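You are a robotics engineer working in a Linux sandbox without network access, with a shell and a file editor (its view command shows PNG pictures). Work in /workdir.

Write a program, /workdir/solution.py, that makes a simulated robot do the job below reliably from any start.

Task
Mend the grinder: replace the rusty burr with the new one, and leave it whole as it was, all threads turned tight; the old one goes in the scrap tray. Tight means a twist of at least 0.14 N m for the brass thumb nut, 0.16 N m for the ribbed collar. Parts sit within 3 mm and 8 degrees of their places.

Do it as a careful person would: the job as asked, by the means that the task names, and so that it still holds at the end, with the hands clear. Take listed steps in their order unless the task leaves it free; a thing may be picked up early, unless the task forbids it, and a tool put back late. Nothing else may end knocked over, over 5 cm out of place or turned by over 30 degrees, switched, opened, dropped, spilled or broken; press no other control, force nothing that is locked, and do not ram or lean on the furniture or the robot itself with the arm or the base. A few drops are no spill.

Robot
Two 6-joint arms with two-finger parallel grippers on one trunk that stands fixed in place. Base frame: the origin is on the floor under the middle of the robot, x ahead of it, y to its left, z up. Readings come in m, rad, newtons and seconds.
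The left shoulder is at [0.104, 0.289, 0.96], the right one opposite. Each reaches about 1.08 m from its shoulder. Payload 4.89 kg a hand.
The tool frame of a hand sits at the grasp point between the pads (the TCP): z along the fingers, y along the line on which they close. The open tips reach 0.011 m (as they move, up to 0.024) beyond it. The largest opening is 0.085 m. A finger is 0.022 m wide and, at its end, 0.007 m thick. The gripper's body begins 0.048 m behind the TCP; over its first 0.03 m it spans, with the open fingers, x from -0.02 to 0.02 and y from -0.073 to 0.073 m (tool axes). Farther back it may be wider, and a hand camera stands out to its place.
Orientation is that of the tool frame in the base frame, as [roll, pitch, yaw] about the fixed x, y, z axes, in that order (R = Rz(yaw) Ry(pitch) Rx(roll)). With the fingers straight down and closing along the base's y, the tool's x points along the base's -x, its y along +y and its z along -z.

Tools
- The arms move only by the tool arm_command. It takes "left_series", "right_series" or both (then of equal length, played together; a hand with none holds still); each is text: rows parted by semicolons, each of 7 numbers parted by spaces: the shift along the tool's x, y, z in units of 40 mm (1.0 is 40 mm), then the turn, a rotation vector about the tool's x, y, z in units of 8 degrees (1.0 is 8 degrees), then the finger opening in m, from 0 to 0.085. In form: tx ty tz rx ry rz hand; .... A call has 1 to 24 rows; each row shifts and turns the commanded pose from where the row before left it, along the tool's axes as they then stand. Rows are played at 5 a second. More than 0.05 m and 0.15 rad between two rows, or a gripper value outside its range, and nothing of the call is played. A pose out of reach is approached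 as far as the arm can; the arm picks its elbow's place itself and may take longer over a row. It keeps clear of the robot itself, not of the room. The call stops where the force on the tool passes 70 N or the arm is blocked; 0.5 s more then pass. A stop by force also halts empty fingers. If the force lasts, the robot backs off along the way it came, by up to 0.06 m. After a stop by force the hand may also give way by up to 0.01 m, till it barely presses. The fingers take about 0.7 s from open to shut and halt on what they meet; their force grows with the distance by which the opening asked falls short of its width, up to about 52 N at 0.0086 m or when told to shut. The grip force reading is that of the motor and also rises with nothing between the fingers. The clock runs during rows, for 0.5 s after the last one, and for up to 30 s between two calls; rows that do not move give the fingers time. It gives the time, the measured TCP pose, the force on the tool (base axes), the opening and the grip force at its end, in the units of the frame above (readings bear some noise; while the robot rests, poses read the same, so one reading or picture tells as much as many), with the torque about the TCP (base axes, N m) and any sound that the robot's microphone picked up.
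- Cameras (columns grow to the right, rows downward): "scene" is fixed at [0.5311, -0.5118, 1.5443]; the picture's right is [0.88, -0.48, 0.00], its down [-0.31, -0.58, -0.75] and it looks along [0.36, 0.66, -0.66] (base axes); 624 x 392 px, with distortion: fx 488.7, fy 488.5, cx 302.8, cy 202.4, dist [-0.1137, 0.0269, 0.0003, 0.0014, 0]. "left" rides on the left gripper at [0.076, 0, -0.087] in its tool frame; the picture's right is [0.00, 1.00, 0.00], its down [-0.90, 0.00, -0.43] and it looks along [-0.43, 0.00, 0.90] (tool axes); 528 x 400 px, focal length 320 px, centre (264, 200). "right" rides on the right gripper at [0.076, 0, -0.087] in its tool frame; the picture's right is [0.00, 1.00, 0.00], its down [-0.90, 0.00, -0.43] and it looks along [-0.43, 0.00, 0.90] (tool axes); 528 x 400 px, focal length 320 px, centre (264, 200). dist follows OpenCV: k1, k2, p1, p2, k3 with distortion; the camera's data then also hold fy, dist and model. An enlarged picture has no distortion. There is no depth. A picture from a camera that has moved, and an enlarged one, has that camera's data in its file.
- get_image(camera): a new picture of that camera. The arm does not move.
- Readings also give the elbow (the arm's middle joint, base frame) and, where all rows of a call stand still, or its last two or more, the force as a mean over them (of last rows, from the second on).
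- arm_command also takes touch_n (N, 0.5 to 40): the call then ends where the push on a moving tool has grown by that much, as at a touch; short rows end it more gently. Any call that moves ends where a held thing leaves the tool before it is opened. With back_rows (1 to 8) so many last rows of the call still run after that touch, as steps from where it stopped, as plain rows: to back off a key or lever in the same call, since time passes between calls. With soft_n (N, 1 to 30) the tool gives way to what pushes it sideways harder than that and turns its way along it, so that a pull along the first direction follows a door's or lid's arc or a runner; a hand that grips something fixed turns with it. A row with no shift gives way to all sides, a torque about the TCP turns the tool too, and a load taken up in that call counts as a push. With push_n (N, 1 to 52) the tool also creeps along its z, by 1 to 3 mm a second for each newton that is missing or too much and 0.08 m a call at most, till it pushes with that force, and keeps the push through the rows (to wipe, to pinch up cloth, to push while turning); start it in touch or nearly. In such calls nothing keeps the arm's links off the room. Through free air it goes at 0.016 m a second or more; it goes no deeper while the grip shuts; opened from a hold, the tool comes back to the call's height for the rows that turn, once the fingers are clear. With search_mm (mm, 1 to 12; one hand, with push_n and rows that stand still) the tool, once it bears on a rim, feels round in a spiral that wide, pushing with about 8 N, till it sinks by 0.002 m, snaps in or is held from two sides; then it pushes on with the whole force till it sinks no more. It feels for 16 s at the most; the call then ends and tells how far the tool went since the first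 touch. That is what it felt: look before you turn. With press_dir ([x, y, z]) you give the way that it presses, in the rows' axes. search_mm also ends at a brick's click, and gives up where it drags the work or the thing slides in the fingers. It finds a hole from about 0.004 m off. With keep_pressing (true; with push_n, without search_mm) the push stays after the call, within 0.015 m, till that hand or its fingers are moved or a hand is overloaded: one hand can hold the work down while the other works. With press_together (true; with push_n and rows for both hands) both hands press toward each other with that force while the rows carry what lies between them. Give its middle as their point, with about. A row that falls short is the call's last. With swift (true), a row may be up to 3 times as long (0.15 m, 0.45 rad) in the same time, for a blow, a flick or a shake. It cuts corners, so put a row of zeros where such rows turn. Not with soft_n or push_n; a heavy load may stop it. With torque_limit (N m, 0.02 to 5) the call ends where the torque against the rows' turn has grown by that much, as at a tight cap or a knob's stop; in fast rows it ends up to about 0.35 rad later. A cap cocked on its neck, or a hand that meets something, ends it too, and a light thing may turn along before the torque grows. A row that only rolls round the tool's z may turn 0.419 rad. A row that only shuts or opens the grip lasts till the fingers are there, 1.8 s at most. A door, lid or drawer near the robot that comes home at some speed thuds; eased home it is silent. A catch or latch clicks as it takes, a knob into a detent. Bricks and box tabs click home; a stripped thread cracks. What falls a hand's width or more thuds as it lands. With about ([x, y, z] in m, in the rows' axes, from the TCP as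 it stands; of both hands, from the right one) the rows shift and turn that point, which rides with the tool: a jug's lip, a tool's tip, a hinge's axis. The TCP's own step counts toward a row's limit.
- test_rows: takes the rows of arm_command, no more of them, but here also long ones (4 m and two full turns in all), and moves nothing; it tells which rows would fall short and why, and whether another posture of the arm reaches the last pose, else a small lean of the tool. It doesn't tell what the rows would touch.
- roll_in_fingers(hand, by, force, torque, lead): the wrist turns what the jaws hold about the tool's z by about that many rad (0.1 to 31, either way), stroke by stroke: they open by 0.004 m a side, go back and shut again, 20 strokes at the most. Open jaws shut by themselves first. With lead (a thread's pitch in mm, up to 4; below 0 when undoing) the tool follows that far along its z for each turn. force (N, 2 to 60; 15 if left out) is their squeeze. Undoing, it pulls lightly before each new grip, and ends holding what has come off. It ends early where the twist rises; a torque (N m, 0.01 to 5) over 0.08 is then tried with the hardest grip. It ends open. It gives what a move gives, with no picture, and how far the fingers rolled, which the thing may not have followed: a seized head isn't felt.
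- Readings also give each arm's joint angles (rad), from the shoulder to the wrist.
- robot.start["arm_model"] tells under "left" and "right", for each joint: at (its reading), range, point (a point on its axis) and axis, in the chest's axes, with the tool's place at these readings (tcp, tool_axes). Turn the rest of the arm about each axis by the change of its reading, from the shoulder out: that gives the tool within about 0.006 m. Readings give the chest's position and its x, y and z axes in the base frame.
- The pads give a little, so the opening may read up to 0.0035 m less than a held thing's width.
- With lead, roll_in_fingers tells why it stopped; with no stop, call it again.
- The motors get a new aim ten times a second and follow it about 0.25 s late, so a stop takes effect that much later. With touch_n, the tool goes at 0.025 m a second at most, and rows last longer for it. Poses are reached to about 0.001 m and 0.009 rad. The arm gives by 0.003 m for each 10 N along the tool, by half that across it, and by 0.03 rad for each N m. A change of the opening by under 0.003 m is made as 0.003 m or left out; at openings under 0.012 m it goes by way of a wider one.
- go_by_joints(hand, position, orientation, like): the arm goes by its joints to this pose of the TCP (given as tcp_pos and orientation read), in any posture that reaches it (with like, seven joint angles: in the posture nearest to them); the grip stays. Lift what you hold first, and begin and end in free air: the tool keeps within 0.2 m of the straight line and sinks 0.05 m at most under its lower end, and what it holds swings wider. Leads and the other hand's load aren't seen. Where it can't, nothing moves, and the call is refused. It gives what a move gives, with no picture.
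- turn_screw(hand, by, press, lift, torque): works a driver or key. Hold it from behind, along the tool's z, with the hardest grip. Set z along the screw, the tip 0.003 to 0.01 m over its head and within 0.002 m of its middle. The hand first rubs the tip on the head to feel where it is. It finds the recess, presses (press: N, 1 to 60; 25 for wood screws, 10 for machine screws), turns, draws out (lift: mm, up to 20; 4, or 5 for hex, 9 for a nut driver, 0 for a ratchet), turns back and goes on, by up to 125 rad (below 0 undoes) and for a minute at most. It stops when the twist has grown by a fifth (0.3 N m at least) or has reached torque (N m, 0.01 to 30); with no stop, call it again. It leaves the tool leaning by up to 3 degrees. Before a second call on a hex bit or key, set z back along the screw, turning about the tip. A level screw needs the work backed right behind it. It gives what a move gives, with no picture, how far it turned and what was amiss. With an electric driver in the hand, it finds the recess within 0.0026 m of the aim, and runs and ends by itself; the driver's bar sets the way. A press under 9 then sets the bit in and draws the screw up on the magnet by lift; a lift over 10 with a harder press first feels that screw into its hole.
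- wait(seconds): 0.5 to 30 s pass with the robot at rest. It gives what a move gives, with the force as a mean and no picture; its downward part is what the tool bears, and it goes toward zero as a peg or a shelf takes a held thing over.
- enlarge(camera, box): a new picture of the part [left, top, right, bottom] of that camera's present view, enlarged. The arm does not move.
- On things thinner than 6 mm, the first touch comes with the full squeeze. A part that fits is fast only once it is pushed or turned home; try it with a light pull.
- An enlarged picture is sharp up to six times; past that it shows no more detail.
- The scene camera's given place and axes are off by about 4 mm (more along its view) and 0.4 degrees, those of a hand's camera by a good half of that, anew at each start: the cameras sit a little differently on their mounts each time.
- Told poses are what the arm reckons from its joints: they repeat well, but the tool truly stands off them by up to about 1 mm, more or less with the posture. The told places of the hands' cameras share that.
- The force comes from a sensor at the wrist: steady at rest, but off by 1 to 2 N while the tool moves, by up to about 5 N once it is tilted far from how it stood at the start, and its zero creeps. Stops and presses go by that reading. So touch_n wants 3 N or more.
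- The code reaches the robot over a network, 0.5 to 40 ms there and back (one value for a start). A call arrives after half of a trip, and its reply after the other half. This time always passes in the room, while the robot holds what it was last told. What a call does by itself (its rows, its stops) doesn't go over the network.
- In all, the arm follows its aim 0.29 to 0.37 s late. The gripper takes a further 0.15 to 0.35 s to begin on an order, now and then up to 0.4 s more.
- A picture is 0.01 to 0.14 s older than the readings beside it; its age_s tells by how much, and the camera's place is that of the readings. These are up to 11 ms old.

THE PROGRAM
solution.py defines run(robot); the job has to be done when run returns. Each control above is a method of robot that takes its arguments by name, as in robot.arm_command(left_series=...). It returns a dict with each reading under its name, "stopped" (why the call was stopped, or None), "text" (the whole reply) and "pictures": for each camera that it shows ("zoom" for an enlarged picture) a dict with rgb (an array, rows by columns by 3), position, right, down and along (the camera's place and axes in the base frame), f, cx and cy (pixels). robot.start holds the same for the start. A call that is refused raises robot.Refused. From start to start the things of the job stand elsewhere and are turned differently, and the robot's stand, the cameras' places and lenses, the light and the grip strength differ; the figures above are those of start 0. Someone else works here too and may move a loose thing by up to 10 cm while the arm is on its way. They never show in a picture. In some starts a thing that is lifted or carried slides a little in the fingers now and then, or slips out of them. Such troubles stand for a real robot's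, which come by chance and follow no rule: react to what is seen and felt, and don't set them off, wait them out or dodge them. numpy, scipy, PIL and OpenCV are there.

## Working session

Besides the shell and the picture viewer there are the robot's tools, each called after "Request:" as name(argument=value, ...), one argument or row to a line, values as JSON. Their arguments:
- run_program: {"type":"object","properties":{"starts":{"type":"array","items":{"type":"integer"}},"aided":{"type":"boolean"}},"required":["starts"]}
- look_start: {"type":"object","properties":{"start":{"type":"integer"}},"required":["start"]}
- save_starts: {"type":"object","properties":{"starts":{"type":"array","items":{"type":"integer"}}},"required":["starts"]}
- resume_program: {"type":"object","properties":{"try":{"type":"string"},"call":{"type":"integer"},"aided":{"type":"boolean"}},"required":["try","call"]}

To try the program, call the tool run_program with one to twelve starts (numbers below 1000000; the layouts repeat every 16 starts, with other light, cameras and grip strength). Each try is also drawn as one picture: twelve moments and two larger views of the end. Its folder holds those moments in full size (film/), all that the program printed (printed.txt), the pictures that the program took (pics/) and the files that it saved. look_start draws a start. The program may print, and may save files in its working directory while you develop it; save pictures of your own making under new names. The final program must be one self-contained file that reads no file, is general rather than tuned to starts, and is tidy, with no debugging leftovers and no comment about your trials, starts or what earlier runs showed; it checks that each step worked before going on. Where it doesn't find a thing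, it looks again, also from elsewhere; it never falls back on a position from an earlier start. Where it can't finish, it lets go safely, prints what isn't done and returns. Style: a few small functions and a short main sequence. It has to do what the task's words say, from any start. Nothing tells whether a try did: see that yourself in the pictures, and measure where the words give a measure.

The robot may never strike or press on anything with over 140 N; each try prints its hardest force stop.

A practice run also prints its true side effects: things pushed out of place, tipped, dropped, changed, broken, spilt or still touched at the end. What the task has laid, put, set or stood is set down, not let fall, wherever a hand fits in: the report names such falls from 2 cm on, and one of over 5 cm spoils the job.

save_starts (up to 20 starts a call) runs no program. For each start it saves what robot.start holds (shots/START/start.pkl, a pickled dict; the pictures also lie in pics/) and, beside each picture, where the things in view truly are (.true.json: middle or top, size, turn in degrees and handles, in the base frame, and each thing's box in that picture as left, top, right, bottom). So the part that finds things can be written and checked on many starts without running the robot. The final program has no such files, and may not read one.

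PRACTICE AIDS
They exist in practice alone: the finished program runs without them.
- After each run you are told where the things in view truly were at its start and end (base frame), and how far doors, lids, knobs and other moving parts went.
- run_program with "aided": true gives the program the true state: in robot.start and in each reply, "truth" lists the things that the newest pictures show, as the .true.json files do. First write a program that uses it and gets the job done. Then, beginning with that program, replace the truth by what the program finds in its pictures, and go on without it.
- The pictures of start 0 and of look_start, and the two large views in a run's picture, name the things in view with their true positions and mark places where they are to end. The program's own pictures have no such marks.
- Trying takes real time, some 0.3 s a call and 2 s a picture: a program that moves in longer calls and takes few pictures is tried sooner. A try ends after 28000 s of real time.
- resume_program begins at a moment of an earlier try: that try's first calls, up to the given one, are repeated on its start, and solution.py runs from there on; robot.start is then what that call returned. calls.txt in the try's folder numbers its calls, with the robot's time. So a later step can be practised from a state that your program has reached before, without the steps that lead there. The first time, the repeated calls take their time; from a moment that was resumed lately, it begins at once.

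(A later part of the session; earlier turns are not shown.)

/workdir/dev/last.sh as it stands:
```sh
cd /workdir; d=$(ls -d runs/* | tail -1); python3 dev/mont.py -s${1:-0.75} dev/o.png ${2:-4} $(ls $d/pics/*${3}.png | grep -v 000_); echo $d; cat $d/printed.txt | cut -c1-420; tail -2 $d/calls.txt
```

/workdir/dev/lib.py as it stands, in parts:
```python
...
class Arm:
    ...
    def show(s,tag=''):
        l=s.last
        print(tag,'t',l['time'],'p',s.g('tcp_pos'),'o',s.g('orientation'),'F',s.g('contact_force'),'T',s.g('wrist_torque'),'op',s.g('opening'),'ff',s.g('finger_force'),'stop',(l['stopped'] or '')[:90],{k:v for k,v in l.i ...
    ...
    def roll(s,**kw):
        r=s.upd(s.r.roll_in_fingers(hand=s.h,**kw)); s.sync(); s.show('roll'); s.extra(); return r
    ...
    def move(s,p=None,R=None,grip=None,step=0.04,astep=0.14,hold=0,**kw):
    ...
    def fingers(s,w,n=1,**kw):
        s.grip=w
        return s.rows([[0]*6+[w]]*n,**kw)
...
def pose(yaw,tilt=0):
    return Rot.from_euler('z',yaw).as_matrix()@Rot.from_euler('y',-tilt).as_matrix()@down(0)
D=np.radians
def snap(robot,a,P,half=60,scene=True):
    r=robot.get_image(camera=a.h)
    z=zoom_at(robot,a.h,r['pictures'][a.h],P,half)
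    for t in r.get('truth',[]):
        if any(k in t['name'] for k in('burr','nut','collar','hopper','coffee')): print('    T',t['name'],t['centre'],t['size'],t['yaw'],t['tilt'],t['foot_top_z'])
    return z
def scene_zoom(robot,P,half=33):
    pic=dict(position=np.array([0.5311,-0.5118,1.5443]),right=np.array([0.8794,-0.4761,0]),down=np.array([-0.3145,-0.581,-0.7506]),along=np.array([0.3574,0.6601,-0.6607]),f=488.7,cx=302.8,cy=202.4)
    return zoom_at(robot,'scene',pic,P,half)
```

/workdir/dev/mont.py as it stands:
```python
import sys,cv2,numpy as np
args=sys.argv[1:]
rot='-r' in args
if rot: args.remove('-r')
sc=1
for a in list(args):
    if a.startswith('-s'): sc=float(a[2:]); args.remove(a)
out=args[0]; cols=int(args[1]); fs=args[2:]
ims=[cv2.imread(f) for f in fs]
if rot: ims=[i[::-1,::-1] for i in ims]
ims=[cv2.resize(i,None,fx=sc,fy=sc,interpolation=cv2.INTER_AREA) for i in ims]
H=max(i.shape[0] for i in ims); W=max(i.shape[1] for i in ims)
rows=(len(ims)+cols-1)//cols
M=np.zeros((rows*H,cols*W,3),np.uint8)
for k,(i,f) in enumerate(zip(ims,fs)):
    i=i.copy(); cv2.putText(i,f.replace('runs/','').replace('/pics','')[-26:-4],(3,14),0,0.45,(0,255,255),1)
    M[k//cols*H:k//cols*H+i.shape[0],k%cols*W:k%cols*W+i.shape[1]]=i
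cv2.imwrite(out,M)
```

Request:
resume_program(
  try="runs/005_start0",
  call=21,
  aided=true,
)

```text
start 0: the program ran to its end; ended at 77 s after 26 calls; force stops 0; side effects: none; picture: runs/006_start0/film.png
truly, at the start (base frame, m): coffee grinder middle [0.891, 0.194, 0.808], turned -70.0 degrees; new burr middle [0.739, -0.005, 0.755], turned -120.0 degrees; bean hopper middle [0.896, 0.196, 0.899], turned -70.0 degrees; hopper lid middle [0.896, 0.196, 0.941], turned -70.0 degrees; ribbed collar middle [0.896, 0.196, 0.857], turned -70.0 degrees; scrap top [0.878, -0.025, 0.744], turned -46.0 degrees
truly, at the end (base frame, m): coffee grinder middle [0.891, 0.194, 0.808], turned -70.0 degrees; new burr middle [0.739, -0.005, 0.755], turned -120.0 degrees; ring burr middle [0.896, 0.196, 0.847], turned -70.0 degrees; bean hopper middle [0.721, 0.169, 0.775], turned -66.0 degrees; hopper lid middle [0.723, 0.3, 0.754], turned -70.0 degrees; brass thumb nut middle [0.896, 0.196, 0.872], turned -70.0 degrees; ribbed collar middle [0.896, 0.196, 0.858], turned 102.0 degrees; rusty burr middle [0.896, 0.196, 0.85], turned -70.0 degrees; scrap top [0.878, -0.025, 0.744], turned -46.0 degrees; scrap tray middle [0.878, -0.025, 0.751], turned -46.0 degrees; grinder leaflet middle [1.179, 0.047, 0.873], turned -99.0 degrees; yellow plug middle [0.836, 0.515, 0.746], turned -90.0 degrees; yellow lead middle [0.969, 0.535, 0.742]; yellow plug middle [0.836, 0.555, 0.746], turned -90.0 degrees; orange carton middle [0.875, -0.195, 0.749], turned -96.0 degrees; white connector strip middle [0.945, -0.195, 0.748], turned -82.0 degrees
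3] -70.0 0 [0.835, 0.865]
 t 41.9 p [0.8955, 0.1961, 0.9296] o [3.138, -0.002, 2.882] F [-0.8, 0.0, 0.2] T [-0.01, -0.11, 0.01] op 0.0852 ff 0.1 stop  {}
    T coffee grinder [0.891, 0.194, 0.808] [0.115, 0.15, 0.136] -70.0 0 [0.74, 0.876]
    T new burr [0.739, -0.005, 0.755] [0.027, 0.027, 0.03] -120.0 0 [0.74, 0.77]
    T ring burr [0.896, 0.196, 0.847] [0.048, 0.039, 0.025] -70.0 0 [0.835, 0.86]
    T bean hopper [0.721, 0.169, 0.775] [0.082, 0.082, 0.07] -66.0 0 [0.74, 0.81]
    T hopper lid [0.723, 0.3, 0.754] [0.086, 0.086, 0.028] -70.0 0 [0.74, 0.768]
    T brass thumb nut [0.896, 0.196, 0.872] [0.02, 0.02, 0.014] -70.0 0 [0.865, 0.879]
    T ribbed collar [0.896, 0.196, 0.857] [0.056, 0.056, 0.037] -70.0 0 [0.839, 0.876]
    T rusty burr [0.896, 0.196, 0.85] [0.027, 0.027, 0.03] -70.0 0 [0.835, 0.865]
 t 43.3 p [0.8957, 0.1963, 0.8713] o [3.138, -0.004, 2.882] F [0.0, 0.2, 0.3] T [-0.03, 0.0, 0.02] op 0.0852 ff 0.1 stop  {}
    T coffee grinder [0.891, 0.194, 0.808] [0.115, 0.15, 0.136] -70.0 0 [0.74, 0.876]
    T new burr [0.739, -0.005, 0.755] [0.027, 0.027, 0.03] -120.0 0 [0.74, 0.77]
    T ring burr [0.896, 0.196, 0.847] [0.048, 0.039, 0.025] -70.0 0 [0.835, 0.86]
    T bean hopper [0.721, 0.169, 0.775] [0.082, 0.082, 0.07] -66.0 0 [0.74, 0.81]
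    T hopper lid [0.723, 0.3, 0.754] [0.086, 0.086, 0.028] -70.0 0 [0.74, 0.768]
    T brass thumb nut [0.896, 0.196, 0.872] [0.02, 0.02, 0.014] -70.0 0 [0.865, 0.879]
    T ribbed collar [0.896, 0.196, 0.857] [0.056, 0.056, 0.037] -70.0 0 [0.839, 0.876]
    T rusty burr [0.896, 0.196, 0.85] [0.027, 0.027, 0.03] -70.0 0 [0.835, 0.865]
roll t 76.7 p [0.8961, 0.1967, 0.8731] o [3.129, -0.005, -2.505] F [-0.1, 0.4, 0.0] T [-0.05, -0.03, 0.0] op 0.0712 ff 0.1 stop  {'fingers rolled': -3.002, 'strokes': 4}
    >> ['fingers rolled: -3.002', 'strokes: 4']
    T coffee grinder [0.891, 0.194, 0.808] [0.115, 0.15, 0.136] -70.0 0 [0.74, 0.876]
    T new burr [0.739, -0.005, 0.755] [0.027, 0.027, 0.03] -120.0 0 [0.74, 0.77]
    T ring burr [0.896, 0.196, 0.847] [0.048, 0.039, 0.025] -70.0 0 [0.835, 0.86]
    T bean hopper [0.721, 0.169, 0.775] [0.082, 0.082, 0.07] -66.0 0 [0.74, 0.81]
    T hopper lid [0.723, 0.3, 0.754] [0.086, 0.086, 0.028] -70.0 0 [0.74, 0.768]
    T brass thumb nut [0.896, 0.196, 0.872] [0.02, 0.02, 0.014] -70.0 0 [0.865, 0.879]
    T ribbed collar [0.896, 0.196, 0.858] [0.056, 0.056, 0.037] 102.0 0 [0.84, 0.877]
    T rusty burr [0.896, 0.196, 0.85] [0.027, 0.027, 0.03] -70.0 0 [0.835, 0.865]
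```

```bash
cd /workdir; bash dev/last.sh | grep -v "    T"
```

```text
runs/006_start0
grip t 24.9 p [0.9064, 0.2349, 0.9351] o [3.14, 0.267, 2.882] F [0.2, 1.2, -0.6] T [0.14, -0.06, 0.04] op 0.0052 ff 49.1 stop  {}
lift t 26.0 p [0.9067, 0.2351, 0.9393] o [-3.141, 0.267, 2.882] F [-0.1, 0.6, -2.1] T [0.07, -0.08, 0.0] op 0.0052 ff 49.0 stop  {}
lift t 27.1 p [0.9067, 0.2351, 0.9447] o [-3.14, 0.267, 2.882] F [-0.2, 0.2, -2.0] T [-0.02, -0.07, 0.0] op 0.0052 ff 49.0 stop  {}
lift t 28.2 p [0.9065, 0.2344, 0.9494] o [-3.14, 0.267, 2.882] F [-0.2, -0.3, -1.7] T [0.05, -0.06, 0.0] op 0.0052 ff 48.8 stop  {}
lift t 29.3 p [0.9056, 0.2348, 0.9546] o [-3.14, 0.267, 2.882] F [-0.3, 0.2, -1.7] T [-0.02, -0.07, -0.01] op 0.0052 ff 49.0 stop  {}
lift t 30.6 p [0.9057, 0.2347, 0.9747] o [-3.14, 0.267, 2.882] F [-0.1, 0.2, -2.1] T [-0.02, -0.06, -0.01] op 0.0052 ff 49.0 stop  {}
 t 34.0 p [0.7309, 0.2084, 0.8289] o [-3.14, 0.267, 2.882] F [-0.6, 0.2, -0.8] T [-0.01, -0.08, 0.01] op 0.0052 ff 48.5 stop  {}
touch t 35.7 p [0.7311, 0.2083, 0.8108] o [-3.14, 0.269, 2.882] F [-0.1, 0.1, 0.0] T [-0.01, -0.12, 0.04] op 0.0052 ff 49.1 stop stopped in row 6 (left hand): the force on the tool changed by as much as was asked; the c {'stopped in row 6 (left hand)': "the force on the tool changed by as much as was asked; the commanded pose now lies on the row's line, as far along as the tool got"}
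 t 41.9 p [0.8955, 0.1961, 0.9296] o [3.138, -0.002, 2.882] F [-0.8, 0.0, 0.2] T [-0.01, -0.11, 0.01] op 0.0852 ff 0.1 stop  {}
 t 43.3 p [0.8957, 0.1963, 0.8713] o [3.138, -0.004, 2.882] F [0.0, 0.2, 0.3] T [-0.03, 0.0, 0.02] op 0.0852 ff 0.1 stop  {}
roll t 76.7 p [0.8961, 0.1967, 0.8731] o [3.129, -0.005, -2.505] F [-0.1, 0.4, 0.0] T [-0.05, -0.03, 0.0] op 0.0712 ff 0.1 stop  {'fingers rolled': -3.002, 'strokes': 4}
    >> ['fingers rolled: -3.002', 'strokes: 4']
46 76.8 s get_image
47 76.8 s enlarge
```

View /workdir/dev/o.png

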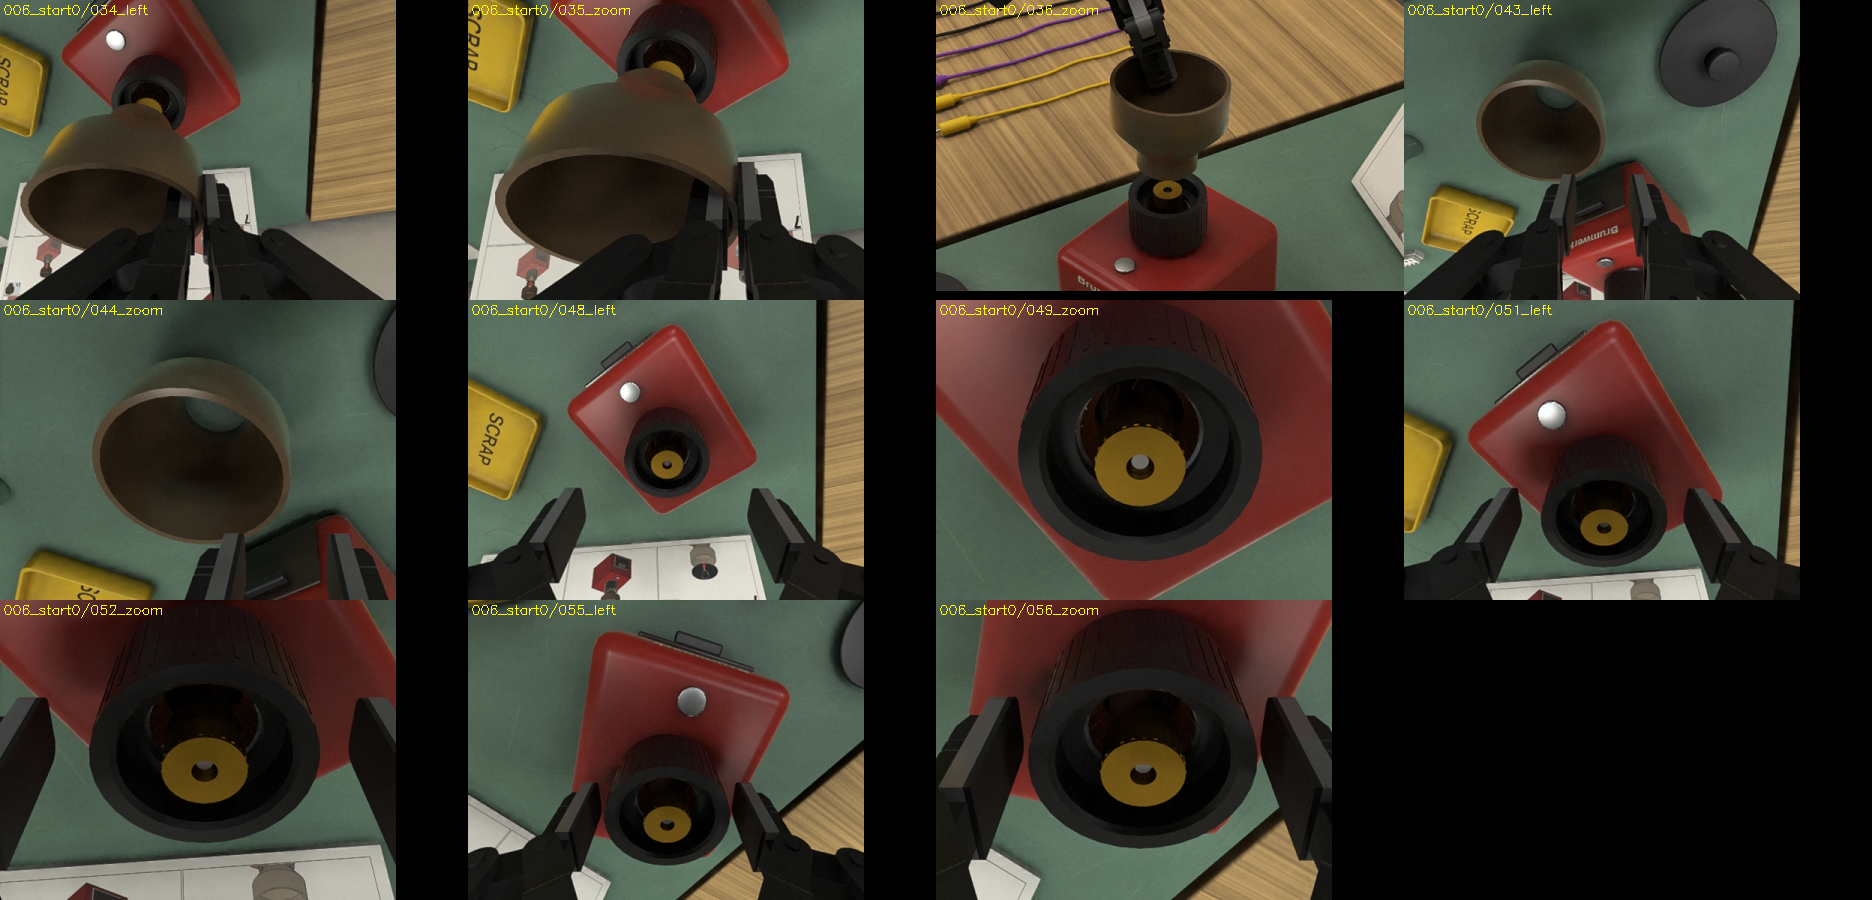

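```bash
cd /workdir; sed -i "s/if any(k in t\['name'\] for k in('burr','nut','collar','hopper','coffee')): print/if any(k in t['name'] for k in WATCH): print/" dev/lib.py; echo "WATCH=['collar']" >> dev/lib.py
cat > dev/e1.py <<'EOF'
def run(robot):
    a=Arm(robot,'left')
    G=np.array([0.896,0.196,0]); Z=np.array([0,0,1.]); yaw=D(-15)
    for k in range(5):
        r=a.roll(by=-6,force=20,lead=-2)
        snap(robot,a,G+Z*0.87,110)
        if r['fingers rolled']>-5.8: break
EOF
cat dev/lib.py dev/e1.py > solution.py
```

```text
(no output)
```

Request:
resume_program(
  try="runs/006_start0",
  call=47,
)

```text
start 0: the program ran to its end; ended at 179 s after 9 calls; force stops 0; side effects: cg collar is still touched; picture: runs/007_start0/film.png
truly, at the start (base frame, m): coffee grinder middle [0.891, 0.194, 0.808], turned -70.0 degrees; new burr middle [0.739, -0.005, 0.755], turned -120.0 degrees; bean hopper middle [0.896, 0.196, 0.899], turned -70.0 degrees; hopper lid middle [0.896, 0.196, 0.941], turned -70.0 degrees; ribbed collar middle [0.896, 0.196, 0.857], turned -70.0 degrees; scrap top [0.878, -0.025, 0.744], turned -46.0 degrees
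truly, at the end (base frame, m): coffee grinder middle [0.891, 0.194, 0.808], turned -70.0 degrees; new burr middle [0.739, -0.005, 0.755], turned -120.0 degrees; ring burr middle [0.896, 0.196, 0.847], turned -70.0 degrees; bean hopper middle [0.721, 0.169, 0.775], turned -66.0 degrees; hopper lid middle [0.723, 0.3, 0.754], turned -70.0 degrees; brass thumb nut middle [0.896, 0.196, 0.872], turned -70.0 degrees; ribbed collar middle [0.896, 0.196, 0.868], turned 25.0 degrees; rusty burr middle [0.896, 0.196, 0.85], turned -70.0 degrees; scrap top [0.878, -0.025, 0.744], turned -46.0 degrees; scrap tray middle [0.878, -0.025, 0.751], turned -46.0 degrees; grinder leaflet middle [1.179, 0.047, 0.873], turned -99.0 degrees; yellow plug middle [0.836, 0.515, 0.746], turned -90.0 degrees; yellow lead middle [0.969, 0.535, 0.742]; yellow plug middle [0.836, 0.555, 0.746], turned -90.0 degrees; orange carton middle [0.875, -0.195, 0.749], turned -96.0 degrees; white connector strip middle [0.945, -0.195, 0.748], turned -82.0 degrees
roll t 115.0 p [0.8961, 0.1965, 0.8747] o [3.138, -0.019, -2.786] F [-0.2, 0.7, -0.3] T [-0.09, -0.03, 0.01] op 0.0712 ff 0.2 stop  {'fingers rolled': -6.004, 'strokes': 4}
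    >> ['fingers rolled: -6.004', 'strokes: 4']
roll t 154.5 p [0.8964, 0.1966, 0.8767] o [-3.135, -0.022, -3.065] F [-0.2, 0.6, -0.1] T [-0.09, -0.01, 0.0] op 0.0716 ff 0.1 stop  {'fingers rolled': -6.004, 'strokes': 4}
    >> ['fingers rolled: -6.004', 'strokes: 4']
roll t 179.0 p [0.8964, 0.197, 0.8837] o [3.122, 0.011, -0.62] F [-0.1, 0.5, -0.6] T [-0.07, 0.0, 0.0] op 0.056 ff 50.7 stop it has come off its thread and is still held {'fingers rolled': -5.585, 'strokes': 3}
    >> ['fingers rolled: -5.585', 'strokes: 3', 'stopped: it has come off its thread and is still held']
```

```bash
cd /workdir; cat runs/007_start0/calls.txt | tail -3; cat > dev/e1.py <<'EOF'
WATCH=['collar','ring','nut','rusty']
def run(robot):
    a=Arm(robot,'left'); a.grip=0.045
    G=np.array([0.896,0.196,0]); Z=np.array([0,0,1.]); yaw=D(-15)
    a.move(a.cp+Z*0.045,step=0.01); a.show('lift')
    a.move(R=pose(yaw))
    snap(robot,a,G+Z*0.89,110)
    P=np.array([0.80,0.08,0])
    a.move(P+Z*0.93); a.move(P+Z*0.79); a.move(P+Z*0.76,step=0.005,touch_n=4); a.show('touch')
    a.fingers(0.075); a.move(a.cp+Z*0.06); snap(robot,a,P+Z*0.77,70)
    a.move(P+Z*0.93)
    a.move(G+Z*0.91,pose(yaw),0.06); a.show()
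    snap(robot,a,G+Z*0.86,70)
    scene_zoom(robot,G+Z*0.86,20)
    a.move(G+Z*0.91,pose(D(-70)),0.06); a.show()
    snap(robot,a,G+Z*0.86,70)
    a.move(G+Z*0.869,step=0.01,touch_n=5); a.show()
    a.fingers(0.03); a.show('grip')
    snap(robot,a,G+Z*0.86,90)
    for k in range(3):
        a.move(a.cp+Z*0.005,step=0.005); a.show('lift')
    a.move(a.cp+Z*0.04,step=0.01); a.show('lift')
    snap(robot,a,G+Z*0.87,110)
    P=np.array([0.82,0.32,0])
    a.move(P+Z*0.92); a.move(P+Z*0.79); a.move(P+Z*0.76,step=0.005,touch_n=4); a.show('touch')
    a.fingers(0.06); a.move(a.cp+Z*0.04); snap(robot,a,P+Z*0.76,70)
    a.move(P+Z*0.93)
    a.move(G+Z*0.91,pose(yaw),0.04); a.show()
    snap(robot,a,G+Z*0.86,70)
    scene_zoom(robot,G+Z*0.86,20)
    a.move(G+Z*0.889,step=0.01); a.show()
    for k in range(6):
        r=a.roll(by=-6,force=40,lead=-1)
        r2=robot.get_image(camera='left'); print([ (t['centre'],t['yaw']) for t in r2['truth'] if 'nut' in t['name'] or 'rusty' in t['name']])
        if r['stopped']: break
EOF
cat dev/lib.py dev/e1.py > solution.py
```

```text
54 179.0 s roll_in_fingers
55 179.1 s get_image
56 179.1 s enlarge
```

Request:
resume_program(
  try="runs/007_start0",
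  call=54,
  aided=true,
)

```text
start 0: the program ran to its end; ended at 429 s after 54 calls; force stops 0; side effects: none; picture: runs/008_start0/film.png
truly, at the start (base frame, m): coffee grinder middle [0.891, 0.194, 0.808], turned -70.0 degrees; new burr middle [0.739, -0.005, 0.755], turned -120.0 degrees; bean hopper middle [0.896, 0.196, 0.899], turned -70.0 degrees; hopper lid middle [0.896, 0.196, 0.941], turned -70.0 degrees; ribbed collar middle [0.896, 0.196, 0.857], turned -70.0 degrees; scrap top [0.878, -0.025, 0.744], turned -46.0 degrees
truly, at the end (base frame, m): coffee grinder middle [0.891, 0.194, 0.808], turned -70.0 degrees; new burr middle [0.739, -0.005, 0.755], turned -120.0 degrees; ring burr middle [0.82, 0.321, 0.752], turned -70.0 degrees; bean hopper middle [0.721, 0.169, 0.775], turned -66.0 degrees; hopper lid middle [0.723, 0.3, 0.754], turned -70.0 degrees; brass thumb nut middle [0.896, 0.196, 0.878], turned -172.0 degrees; ribbed collar middle [0.799, 0.079, 0.758], turned -134.0 degrees; rusty burr middle [0.896, 0.196, 0.85], turned -70.0 degrees; scrap top [0.878, -0.025, 0.744], turned -46.0 degrees; scrap tray middle [0.878, -0.025, 0.751], turned -46.0 degrees; grinder leaflet middle [1.179, 0.047, 0.873], turned -99.0 degrees; yellow plug middle [0.836, 0.515, 0.746], turned -90.0 degrees; yellow lead middle [0.969, 0.535, 0.742]; yellow plug middle [0.836, 0.555, 0.746], turned -90.0 degrees; orange carton middle [0.875, -0.195, 0.749], turned -96.0 degrees; white connector strip middle [0.945, -0.195, 0.748], turned -82.0 degrees
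truly, parts that move: spares box lid flap turns from 90 (shut) to 0 (open) degrees: 0 at the start, 0 to 0 on the way, 0 at the end
[0.02, 0.02, 0.014] -70.0 0 [0.865, 0.879]
    T ribbed collar [0.799, 0.079, 0.758] [0.056, 0.056, 0.037] -134.0 0 [0.74, 0.777]
    T rusty burr [0.896, 0.196, 0.85] [0.027, 0.027, 0.03] -70.0 0 [0.835, 0.865]
 t 217.8 p [0.8963, 0.1955, 0.9091] o [3.14, -0.004, 2.885] F [-0.1, 1.1, -0.6] T [-0.17, -0.01, 0.01] op 0.04 ff 0.1 stop  {}
    T ring burr [0.82, 0.321, 0.752] [0.048, 0.039, 0.025] -70.0 0 [0.74, 0.765]
    T brass thumb nut [0.896, 0.196, 0.872] [0.02, 0.02, 0.014] -70.0 0 [0.865, 0.879]
    T ribbed collar [0.799, 0.079, 0.758] [0.056, 0.056, 0.037] -134.0 0 [0.74, 0.777]
    T rusty burr [0.896, 0.196, 0.85] [0.027, 0.027, 0.03] -70.0 0 [0.835, 0.865]
 t 219.3 p [0.8965, 0.1957, 0.8887] o [3.139, -0.004, 2.883] F [-0.4, 0.4, 0.1] T [-0.05, -0.06, 0.01] op 0.04 ff 0.1 stop  {}
roll t 259.2 p [0.8961, 0.1966, 0.8891] o [-3.141, -0.009, 2.599] F [0.0, 0.9, -0.3] T [-0.13, -0.01, 0.01] op 0.0312 ff 0.1 stop  {'fingers rolled': -6.004, 'strokes': 4}
    >> ['fingers rolled: -6.004', 'strokes: 4']
[([0.896, 0.196, 0.873], -89.0), ([0.896, 0.196, 0.85], -70.0)]
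roll t 286.1 p [0.8964, 0.1961, 0.8904] o [3.137, 0.002, -0.826] F [-0.3, 1.1, -0.3] T [-0.16, -0.05, 0.0] op 0.0312 ff 0.1 stop  {'fingers rolled': -6.004, 'strokes': 3}
    >> ['fingers rolled: -6.004', 'strokes: 3']
[([0.896, 0.196, 0.874], -106.0), ([0.896, 0.196, 0.85], -70.0)]
roll t 321.6 p [0.896, 0.1968, 0.8918] o [3.137, -0.003, -1.108] F [-0.3, 0.3, 0.3] T [-0.04, -0.04, 0.01] op 0.0312 ff 0.1 stop  {'fingers rolled': -6.004, 'strokes': 3}
    >> ['fingers rolled: -6.004', 'strokes: 3']
[([0.896, 0.196, 0.875], -123.0), ([0.896, 0.196, 0.85], -70.0)]
roll t 357.1 p [0.8958, 0.1966, 0.8927] o [-3.137, -0.01, -1.391] F [0.1, 1.0, -0.5] T [-0.14, 0.01, 0.0] op 0.0312 ff 0.0 stop  {'fingers rolled': -6.004, 'strokes': 3}
    >> ['fingers rolled: -6.004', 'strokes: 3']
[([0.896, 0.196, 0.876], -140.0), ([0.896, 0.196, 0.85], -70.0)]
roll t 393.1 p [0.8958, 0.1967, 0.894] o [-3.131, -0.007, -1.672] F [0.1, 0.7, -0.5] T [-0.1, 0.01, 0.0] op 0.0312 ff 0.1 stop  {'fingers rolled': -6.004, 'strokes': 3}
    >> ['fingers rolled: -6.004', 'strokes: 3']
[([0.896, 0.196, 0.877], -156.0), ([0.896, 0.196, 0.85], -70.0)]
roll t 429.0 p [0.8958, 0.1969, 0.8951] o [-3.131, 0.0, -1.965] F [0.4, 0.8, -0.9] T [-0.1, 0.06, 0.0] op 0.0312 ff 0.1 stop  {'fingers rolled': -6.004, 'strokes': 3}
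    >> ['fingers rolled: -6.004', 'strokes: 3']
[([0.896, 0.196, 0.878], -172.0), ([0.896, 0.196, 0.85], -70.0)]
```

```bash
cd /workdir; bash dev/last.sh 0.75 4 zoom | cut -c1-230 | awk '!s[$0]++'
```

```text
runs/008_start0
lift t 180.7 p [0.8963, 0.197, 0.9287] o [3.122, 0.01, -0.62] F [-0.2, 0.8, -1.1] T [-0.11, -0.01, -0.01] op 0.056 ff 50.9 stop  {}
    T ring burr [0.896, 0.196, 0.847] [0.048, 0.039, 0.025] -70.0 0 [0.835, 0.86]
    T brass thumb nut [0.896, 0.196, 0.872] [0.02, 0.02, 0.014] -70.0 0 [0.865, 0.879]
    T ribbed collar [0.896, 0.196, 0.913] [0.056, 0.056, 0.037] -134.0 1 [0.893, 0.932]
touch t 190.3 p [0.7996, 0.0797, 0.7752] o [3.14, 0.0, 2.88] F [-0.2, 0.3, 0.8] T [-0.06, -0.05, 0.02] op 0.056 ff 50.9 stop stopped in row 6 (left hand): the force on the tool changed by as much as was asked; the c {'stopped in r
    T ribbed collar [0.799, 0.079, 0.758] [0.056, 0.056, 0.037] -134.0 0 [0.74, 0.777]
    T rusty burr [0.896, 0.196, 0.85] [0.027, 0.027, 0.03] -70.0 0 [0.835, 0.865]
 t 195.8 p [0.8964, 0.1959, 0.91] o [3.14, -0.002, 2.878] F [-0.6, 0.5, 0.0] T [-0.05, -0.1, 0.01] op 0.0604 ff 0.1 stop  {}
 t 198.1 p [0.8965, 0.196, 0.9098] o [3.14, 0.0, 1.92] F [-0.5, 0.3, -0.1] T [-0.04, -0.08, 0.01] op 0.0604 ff 0.0 stop  {}
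 t 200.5 p [0.8965, 0.1957, 0.8689] o [3.142, 0.0, 1.92] F [-0.2, 0.8, 0.3] T [-0.1, -0.03, 0.02] op 0.0604 ff 0.1 stop  {}
grip t 202.0 p [0.8963, 0.1956, 0.8715] o [3.14, 0.0, 1.92] F [-1.7, -0.9, 5.1] T [-0.09, 0.05, 0.01] op 0.0392 ff 44.4 stop  {}
    T ring burr [0.896, 0.196, 0.848] [0.048, 0.039, 0.025] -70.0 0 [0.835, 0.86]
lift t 203.2 p [0.8968, 0.1959, 0.8729] o [3.14, 0.0, 1.92] F [-0.5, 0.8, -1.2] T [-0.12, -0.06, 0.0] op 0.0392 ff 43.6 stop  {}
lift t 204.3 p [0.8968, 0.1961, 0.8787] o [3.142, 0.0, 1.92] F [-0.5, 1.2, -1.6] T [-0.16, -0.07, 0.0] op 0.0392 ff 43.6 stop  {}
lift t 205.4 p [0.8966, 0.1959, 0.8837] o [3.142, 0.0, 1.92] F [-0.2, 0.4, -1.7] T [-0.05, -0.01, -0.01] op 0.0392 ff 43.6 stop  {}
lift t 207.1 p [0.8966, 0.196, 0.9241] o [3.14, 0.0, 1.921] F [-0.4, 0.8, -1.0] T [-0.12, -0.05, 0.0] op 0.0392 ff 43.4 stop  {}
    T ring burr [0.896, 0.197, 0.9] [0.048, 0.039, 0.025] -70.0 0 [0.887, 0.912]
touch t 211.9 p [0.8202, 0.3202, 0.7767] o [3.14, 0.0, 1.92] F [-0.2, 0.6, 1.0] T [-0.11, -0.06, 0.02] op 0.0392 ff 43.7 stop stopped in row 6 (left hand): the force on the tool changed by as much as was asked; the c {'stopped in 
    T ring burr [0.82, 0.321, 0.752] [0.048, 0.039, 0.025] -70.0 0 [0.74, 0.765]
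 t 217.8 p [0.8963, 0.1955, 0.9091] o [3.14, -0.004, 2.885] F [-0.1, 1.1, -0.6] T [-0.17, -0.01, 0.01] op 0.04 ff 0.1 stop  {}
 t 219.3 p [0.8965, 0.1957, 0.8887] o [3.139, -0.004, 2.883] F [-0.4, 0.4, 0.1] T [-0.05, -0.06, 0.01] op 0.04 ff 0.1 stop  {}
roll t 259.2 p [0.8961, 0.1966, 0.8891] o [-3.141, -0.009, 2.599] F [0.0, 0.9, -0.3] T [-0.13, -0.01, 0.01] op 0.0312 ff 0.1 stop  {'fingers rolled': -6.004, 'strokes': 4}
    >> ['fingers rolled: -6.004', 'strokes: 4']
[([0.896, 0.196, 0.873], -89.0), ([0.896, 0.196, 0.85], -70.0)]
roll t 286.1 p [0.8964, 0.1961, 0.8904] o [3.137, 0.002, -0.826] F [-0.3, 1.1, -0.3] T [-0.16, -0.05, 0.0] op 0.0312 ff 0.1 stop  {'fingers rolled': -6.004, 'strokes': 3}
    >> ['fingers rolled: -6.004', 'strokes: 3']
[([0.896, 0.196, 0.874], -106.0), ([0.896, 0.196, 0.85], -70.0)]
roll t 321.6 p [0.896, 0.1968, 0.8918] o [3.137, -0.003, -1.108] F [-0.3, 0.3, 0.3] T [-0.04, -0.04, 0.01] op 0.0312 ff 0.1 stop  {'fingers rolled': -6.004, 'strokes': 3}
[([0.896, 0.196, 0.875], -123.0), ([0.896, 0.196, 0.85], -70.0)]
roll t 357.1 p [0.8958, 0.1966, 0.8927] o [-3.137, -0.01, -1.391] F [0.1, 1.0, -0.5] T [-0.14, 0.01, 0.0] op 0.0312 ff 0.0 stop  {'fingers rolled': -6.004, 'strokes': 3}
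[([0.896, 0.196, 0.876], -140.0), ([0.896, 0.196, 0.85], -70.0)]
roll t 393.1 p [0.8958, 0.1967, 0.894] o [-3.131, -0.007, -1.672] F [0.1, 0.7, -0.5] T [-0.1, 0.01, 0.0] op 0.0312 ff 0.1 stop  {'fingers rolled': -6.004, 'strokes': 3}
[([0.896, 0.196, 0.877], -156.0), ([0.896, 0.196, 0.85], -70.0)]
roll t 429.0 p [0.8958, 0.1969, 0.8951] o [-3.131, 0.0, -1.965] F [0.4, 0.8, -0.9] T [-0.1, 0.06, 0.0] op 0.0312 ff 0.1 stop  {'fingers rolled': -6.004, 'strokes': 3}
[([0.896, 0.196, 0.878], -172.0), ([0.896, 0.196, 0.85], -70.0)]
107 429.0 s roll_in_fingers
108 429.1 s get_image
```

View /workdir/dev/o.png

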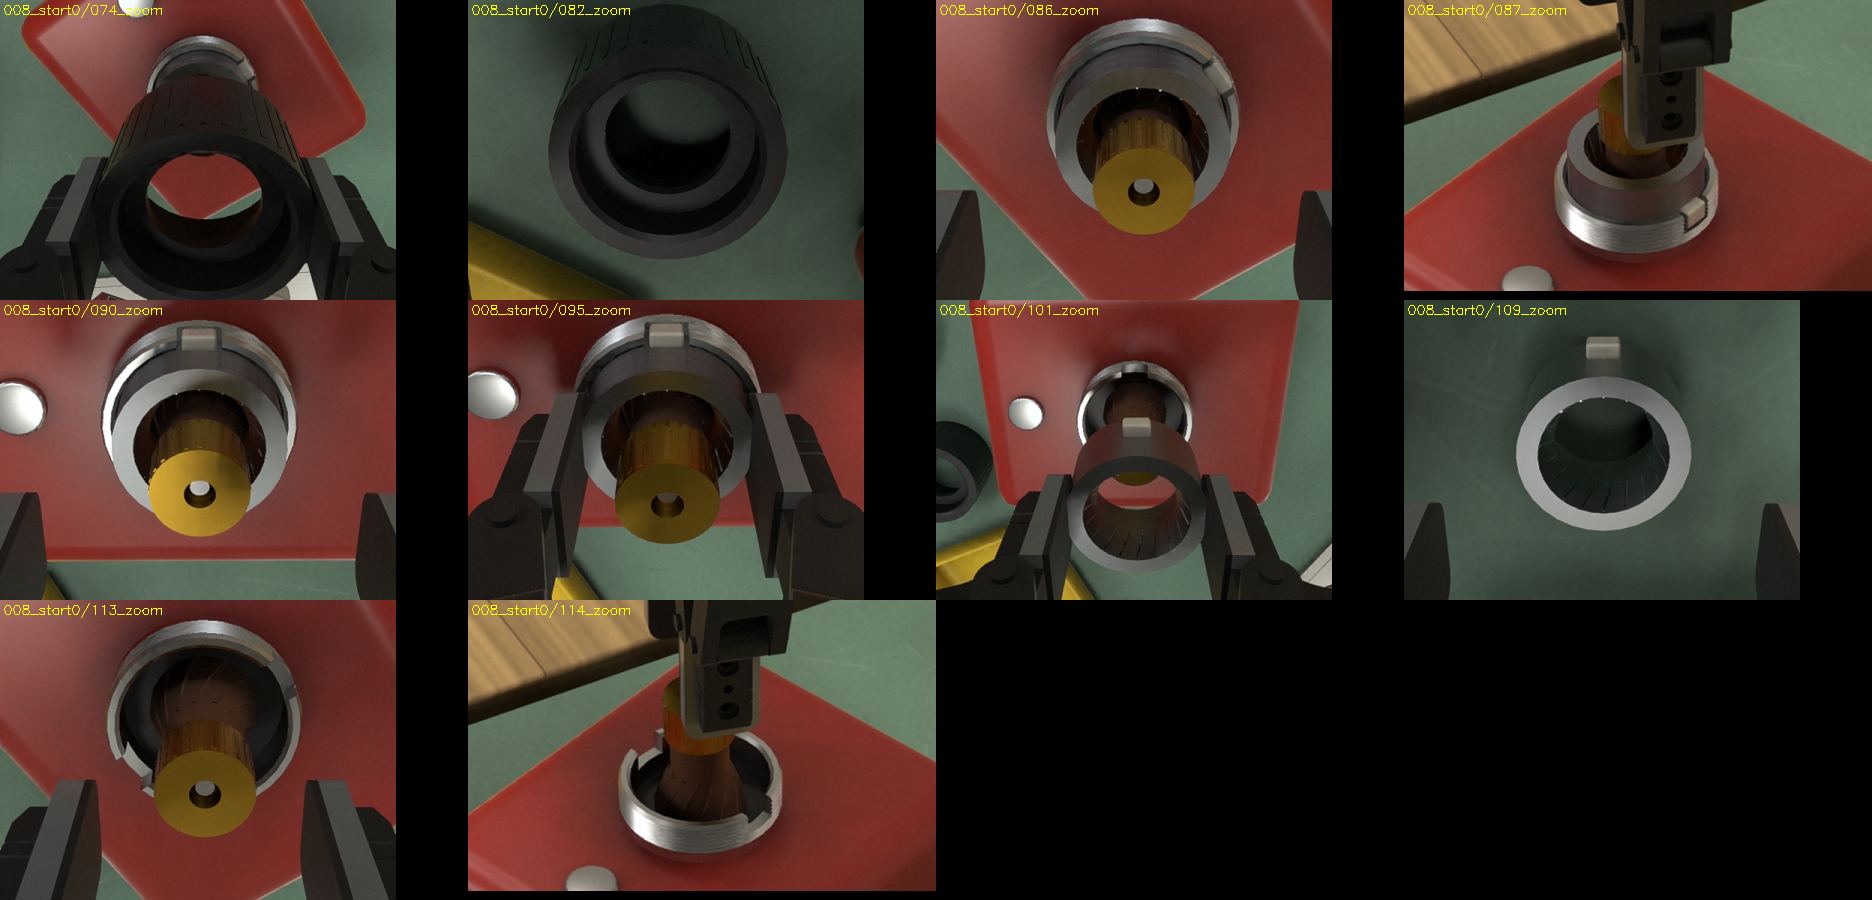

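```bash
cd /workdir; cat > dev/e1.py <<'EOF'
WATCH=['nut','rusty','new']
def run(robot):
    a=Arm(robot,'left')
    G=np.array([0.896,0.196,0]); Z=np.array([0,0,1.]); yaw=D(-15)
    for k in range(3):
        r=a.roll(by=-20,force=20,lead=-1)
        r2=robot.get_image(camera='left'); print([ (t['centre'],t['yaw']) for t in r2['truth'] if 'nut' in t['name'] or 'rusty' in t['name']])
        if r['stopped']: break
    a.grip=0.01
    a.move(a.cp+Z*0.02,step=0.01); a.show('lift')
    a.move(R=pose(yaw))
    snap(robot,a,G+Z*0.89,70)
    P=np.array([0.68,0.07,0])
    a.move(P+Z*0.93); a.move(P+Z*0.785); a.move(P+Z*0.755,step=0.005,touch_n=4); a.show('touch')
    a.fingers(0.04); a.move(a.cp+Z*0.04); snap(robot,a,P+Z*0.75,50)
    a.move(P+Z*0.93)
    a.move(G+Z*0.90,pose(yaw),0.04); a.show()
    snap(robot,a,G+Z*0.86,45)
    a.move(G+Z*0.876,pose(D(20)),step=0.01); a.show()
    snap(robot,a,G+Z*0.86,60)
    a.fingers(0.005); a.show('grip')
    for k in range(3):
        a.move(a.cp+Z*0.005,step=0.005); a.show('lift')
    a.move(a.cp+Z*0.04,step=0.01); a.show('lift')
    snap(robot,a,G+Z*0.90,90)
    P=np.array([0.85,-0.01,0])
    a.move(P+Z*0.86); a.show();a.move(P+Z*0.79); a.move(P+Z*0.76,step=0.005,touch_n=4); a.show('touch')
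    a.fingers(0.03); a.move(a.cp+Z*0.04); snap(robot,a,P+Z*0.76,70)
    a.move([0.80,0.05,0.90])
    a.move(G+Z*0.90,pose(yaw),0.04); a.show()
    snap(robot,a,G+Z*0.86,60)
    a.move(G+Z*0.92-np.array([0.03,0,0]),pose(yaw,D(35)),0.06); a.show()
    snap(robot,a,G+Z*0.86,60)
    B=np.array([0.739,-0.005,0])
    a.move(B+Z*0.92,pose(D(-30)),0.04)
    a.move(B+Z*0.81,pose(D(-30)),0.04); a.show()
    snap(robot,a,B+Z*0.76,40)
EOF
cat dev/lib.py dev/e1.py > solution.py
```

```text
(no output)
```

Request:
resume_program(
  try="runs/008_start0",
  call=108,
  aided=true,
)

```text
start 0: the program ran to its end; ended at 498 s after 45 calls; force stops 0; side effects: none; picture: runs/009_start0/film.png
truly, at the start (base frame, m): coffee grinder middle [0.891, 0.194, 0.808], turned -70.0 degrees; new burr middle [0.739, -0.005, 0.755], turned -120.0 degrees; bean hopper middle [0.896, 0.196, 0.899], turned -70.0 degrees; hopper lid middle [0.896, 0.196, 0.941], turned -70.0 degrees; ribbed collar middle [0.896, 0.196, 0.857], turned -70.0 degrees; scrap top [0.878, -0.025, 0.744], turned -46.0 degrees
truly, at the end (base frame, m): coffee grinder middle [0.891, 0.194, 0.808], turned -70.0 degrees; new burr middle [0.739, -0.005, 0.755], turned -120.0 degrees; bean hopper middle [0.721, 0.169, 0.775], turned -66.0 degrees; hopper lid middle [0.723, 0.3, 0.754], turned -70.0 degrees; brass thumb nut middle [0.68, 0.07, 0.747], turned -75.0 degrees; ribbed collar middle [0.799, 0.079, 0.758], turned -135.0 degrees; rusty burr middle [0.896, 0.196, 0.85], turned -69.0 degrees; scrap top [0.879, -0.026, 0.744], turned -46.0 degrees; scrap tray middle [0.879, -0.026, 0.751], turned -46.0 degrees; yellow carton middle [0.715, -0.195, 0.749], turned -86.0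 degrees; green tape roll middle [0.797, -0.195, 0.749], turned -90.0 degrees; orange carton middle [0.875, -0.195, 0.749], turned -96.0 degrees; white connector strip middle [0.945, -0.195, 0.748], turned -82.0 degrees; spares box lid flap middle [0.83, -0.314, 0.741], turned to 0.0 degrees (shut 90.0, open 0.0); spares box left lid wing middle [0.73, -0.407, 0.741], turned to 0.0 degrees (shut 90.0, open 0.0); spares box lid middle [0.83, -0.41, 0.741], turned to 0.0 degrees (shut 90.0, open 0.0)
truly, parts that move: spares box lid flap turns from 90 (shut) to 0 (open) degrees: 0 at the start, 0 to 0 on the way, 0 at the end; spares box lid turns from 90 (shut) to 0 (open) degrees: 0 at the start, 0 to 0 on the way, 0 at the end; spares box right lid wing turns from 90 (shut) to 0 (open) degrees: 0 at the start, 0 to 0 on the way, 0 at the end; spares box left lid wing turns from 90 (shut) to 0 (open) degrees: 0 at the start, 0 to 0 on the way, 0 at the end
, -0.02] op 0.0168 ff 52.2 stop  {}
lift t 482.5 p [0.8966, 0.1947, 0.9289] o [3.14, 0.0, -2.798] F [-0.1, 0.8, -1.1] T [-0.1, 0.01, -0.02] op 0.0044 ff 0.0 stop stopped in row 5 (left hand): the held thing left the tool; the commanded pose is now the  {'stopped in row 5 (left hand)': 'the held thing left the tool; the commanded pose is now the measured one'}
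    T new burr [0.739, -0.005, 0.755] [0.027, 0.027, 0.03] -120.0 0 [0.74, 0.77]
    T brass thumb nut [0.68, 0.07, 0.747] [0.02, 0.02, 0.014] -75.0 0 [0.74, 0.754]
    T rusty burr [0.896, 0.196, 0.85] [0.027, 0.027, 0.03] -69.0 0 [0.835, 0.865]
 t 484.5 p [0.8496, -0.0101, 0.8607] o [3.138, 0.0, -2.798] F [-0.2, 0.5, 0.0] T [-0.08, -0.03, 0.0] op 0.0044 ff 0.1 stop  {}
touch t 487.5 p [0.8498, -0.0101, 0.7682] o [3.138, -0.002, -2.798] F [-0.3, 1.0, 0.4] T [-0.11, -0.06, 0.01] op 0.0044 ff 0.0 stop stopped in row 6 (left hand): the force on the tool changed by as much as was asked; the c {'stopped in row 6 (left hand)': "the force on the tool changed by as much as was asked; the commanded pose now lies on the row's line, as far along as the tool got"}
    T new burr [0.739, -0.005, 0.755] [0.027, 0.027, 0.03] -120.0 0 [0.74, 0.77]
    T brass thumb nut [0.68, 0.07, 0.747] [0.02, 0.02, 0.014] -75.0 0 [0.74, 0.754]
    T rusty burr [0.896, 0.196, 0.85] [0.027, 0.027, 0.03] -69.0 0 [0.835, 0.865]
 t 493.2 p [0.8957, 0.1968, 0.9003] o [-3.138, -0.001, 2.878] F [-0.4, 0.2, -0.4] T [-0.04, -0.07, -0.02] op 0.0404 ff 0.0 stop  {}
    T new burr [0.739, -0.005, 0.755] [0.027, 0.027, 0.03] -120.0 0 [0.74, 0.77]
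    T brass thumb nut [0.68, 0.07, 0.747] [0.02, 0.02, 0.014] -75.0 0 [0.74, 0.754]
    T rusty burr [0.896, 0.196, 0.85] [0.027, 0.027, 0.03] -69.0 0 [0.835, 0.865]
 t 495.0 p [0.8659, 0.1965, 0.9203] o [3.14, 0.613, 2.88] F [0.1, 0.2, -2.6] T [-0.06, -0.16, -0.01] op 0.0604 ff 0.1 stop  {}
    T new burr [0.739, -0.005, 0.755] [0.027, 0.027, 0.03] -120.0 0 [0.74, 0.77]
    T brass thumb nut [0.68, 0.07, 0.747] [0.02, 0.02, 0.014] -75.0 0 [0.74, 0.754]
    T rusty burr [0.896, 0.196, 0.85] [0.027, 0.027, 0.03] -69.0 0 [0.835, 0.865]
 t 498.3 p [0.7388, -0.0048, 0.8097] o [3.14, 0.0, 2.615] F [-0.2, 0.6, -0.2] T [-0.08, -0.02, 0.01] op 0.0404 ff 0.1 stop  {}
    T new burr [0.739, -0.005, 0.755] [0.027, 0.027, 0.03] -120.0 0 [0.74, 0.77]
    T brass thumb nut [0.68, 0.07, 0.747] [0.02, 0.02, 0.014] -75.0 0 [0.74, 0.754]
    T rusty burr [0.896, 0.196, 0.85] [0.027, 0.027, 0.03] -69.0 0 [0.835, 0.865]
```

```bash
cd /workdir; bash dev/last.sh 0.9 4 zoom | cut -c1-200 | awk '!s[$0]++'
```

```text
runs/009_start0
roll t 456.1 p [0.896, 0.1971, 0.9023] o [3.14, -0.014, -0.592] F [-0.3, 0.6, -1.0] T [-0.08, -0.03, -0.01] op 0.0204 ff 52.0 stop it has come off its thread and is still held {'fingers rolled': -4.53
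    >> ['fingers rolled: -4.538', 'strokes: 2', 'stopped: it has come off its thread and is still held']
[([0.896, 0.196, 0.883], 86.0), ([0.896, 0.196, 0.85], -70.0)]
lift t 457.5 p [0.896, 0.1973, 0.9225] o [3.14, -0.014, -0.592] F [-0.4, 0.8, -1.2] T [-0.11, -0.04, 0.0] op 0.0204 ff 51.9 stop  {}
    T new burr [0.739, -0.005, 0.755] [0.027, 0.027, 0.03] -120.0 0 [0.74, 0.77]
    T brass thumb nut [0.896, 0.196, 0.903] [0.02, 0.02, 0.014] -75.0 1 [0.896, 0.911]
    T rusty burr [0.896, 0.196, 0.85] [0.027, 0.027, 0.03] -70.0 0 [0.835, 0.865]
touch t 468.0 p [0.68, 0.07, 0.7666] o [-3.142, 0.002, 2.885] F [0.3, 0.5, 0.7] T [-0.08, 0.01, 0.02] op 0.0204 ff 51.5 stop stopped in row 7 (left hand): the force on the tool changed by as much as w
    T brass thumb nut [0.68, 0.07, 0.747] [0.02, 0.02, 0.014] -75.0 0 [0.74, 0.754]
 t 474.1 p [0.8971, 0.1954, 0.8993] o [-3.142, -0.002, 2.876] F [-0.7, 0.7, -0.3] T [-0.09, -0.11, 0.0] op 0.0404 ff 0.1 stop  {}
 t 475.9 p [0.8971, 0.1951, 0.8763] o [3.138, -0.002, -2.798] F [0.1, 0.9, 0.0] T [-0.12, 0.02, 0.02] op 0.0404 ff 0.0 stop  {}
grip t 477.7 p [0.8968, 0.1963, 0.8764] o [3.136, -0.002, -2.798] F [-1.1, 3.5, 0.2] T [-0.04, 0.01, 0.0] op 0.0168 ff 51.8 stop  {}
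lift t 478.8 p [0.8968, 0.1962, 0.8796] o [3.134, -0.002, -2.798] F [-1.5, 4.1, -2.3] T [-0.02, 0.02, 0.01] op 0.0168 ff 51.7 stop  {}
lift t 479.9 p [0.8969, 0.1962, 0.8845] o [3.134, -0.002, -2.798] F [-1.7, 4.2, -2.7] T [0.0, -0.01, 0.0] op 0.0168 ff 51.6 stop  {}
lift t 481.0 p [0.8969, 0.1964, 0.89] o [3.134, -0.002, -2.798] F [-1.4, 3.9, -2.2] T [0.01, 0.0, -0.02] op 0.0168 ff 52.2 stop  {}
lift t 482.5 p [0.8966, 0.1947, 0.9289] o [3.14, 0.0, -2.798] F [-0.1, 0.8, -1.1] T [-0.1, 0.01, -0.02] op 0.0044 ff 0.0 stop stopped in row 5 (left hand): the held thing left the tool; the commanded 
    T rusty burr [0.896, 0.196, 0.85] [0.027, 0.027, 0.03] -69.0 0 [0.835, 0.865]
 t 484.5 p [0.8496, -0.0101, 0.8607] o [3.138, 0.0, -2.798] F [-0.2, 0.5, 0.0] T [-0.08, -0.03, 0.0] op 0.0044 ff 0.1 stop  {}
touch t 487.5 p [0.8498, -0.0101, 0.7682] o [3.138, -0.002, -2.798] F [-0.3, 1.0, 0.4] T [-0.11, -0.06, 0.01] op 0.0044 ff 0.0 stop stopped in row 6 (left hand): the force on the tool changed by as mu
 t 493.2 p [0.8957, 0.1968, 0.9003] o [-3.138, -0.001, 2.878] F [-0.4, 0.2, -0.4] T [-0.04, -0.07, -0.02] op 0.0404 ff 0.0 stop  {}
 t 495.0 p [0.8659, 0.1965, 0.9203] o [3.14, 0.613, 2.88] F [0.1, 0.2, -2.6] T [-0.06, -0.16, -0.01] op 0.0604 ff 0.1 stop  {}
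 t 498.3 p [0.7388, -0.0048, 0.8097] o [3.14, 0.0, 2.615] F [-0.2, 0.6, -0.2] T [-0.08, -0.02, 0.01] op 0.0404 ff 0.1 stop  {}
152 498.3 s get_image
153 498.4 s enlarge
```

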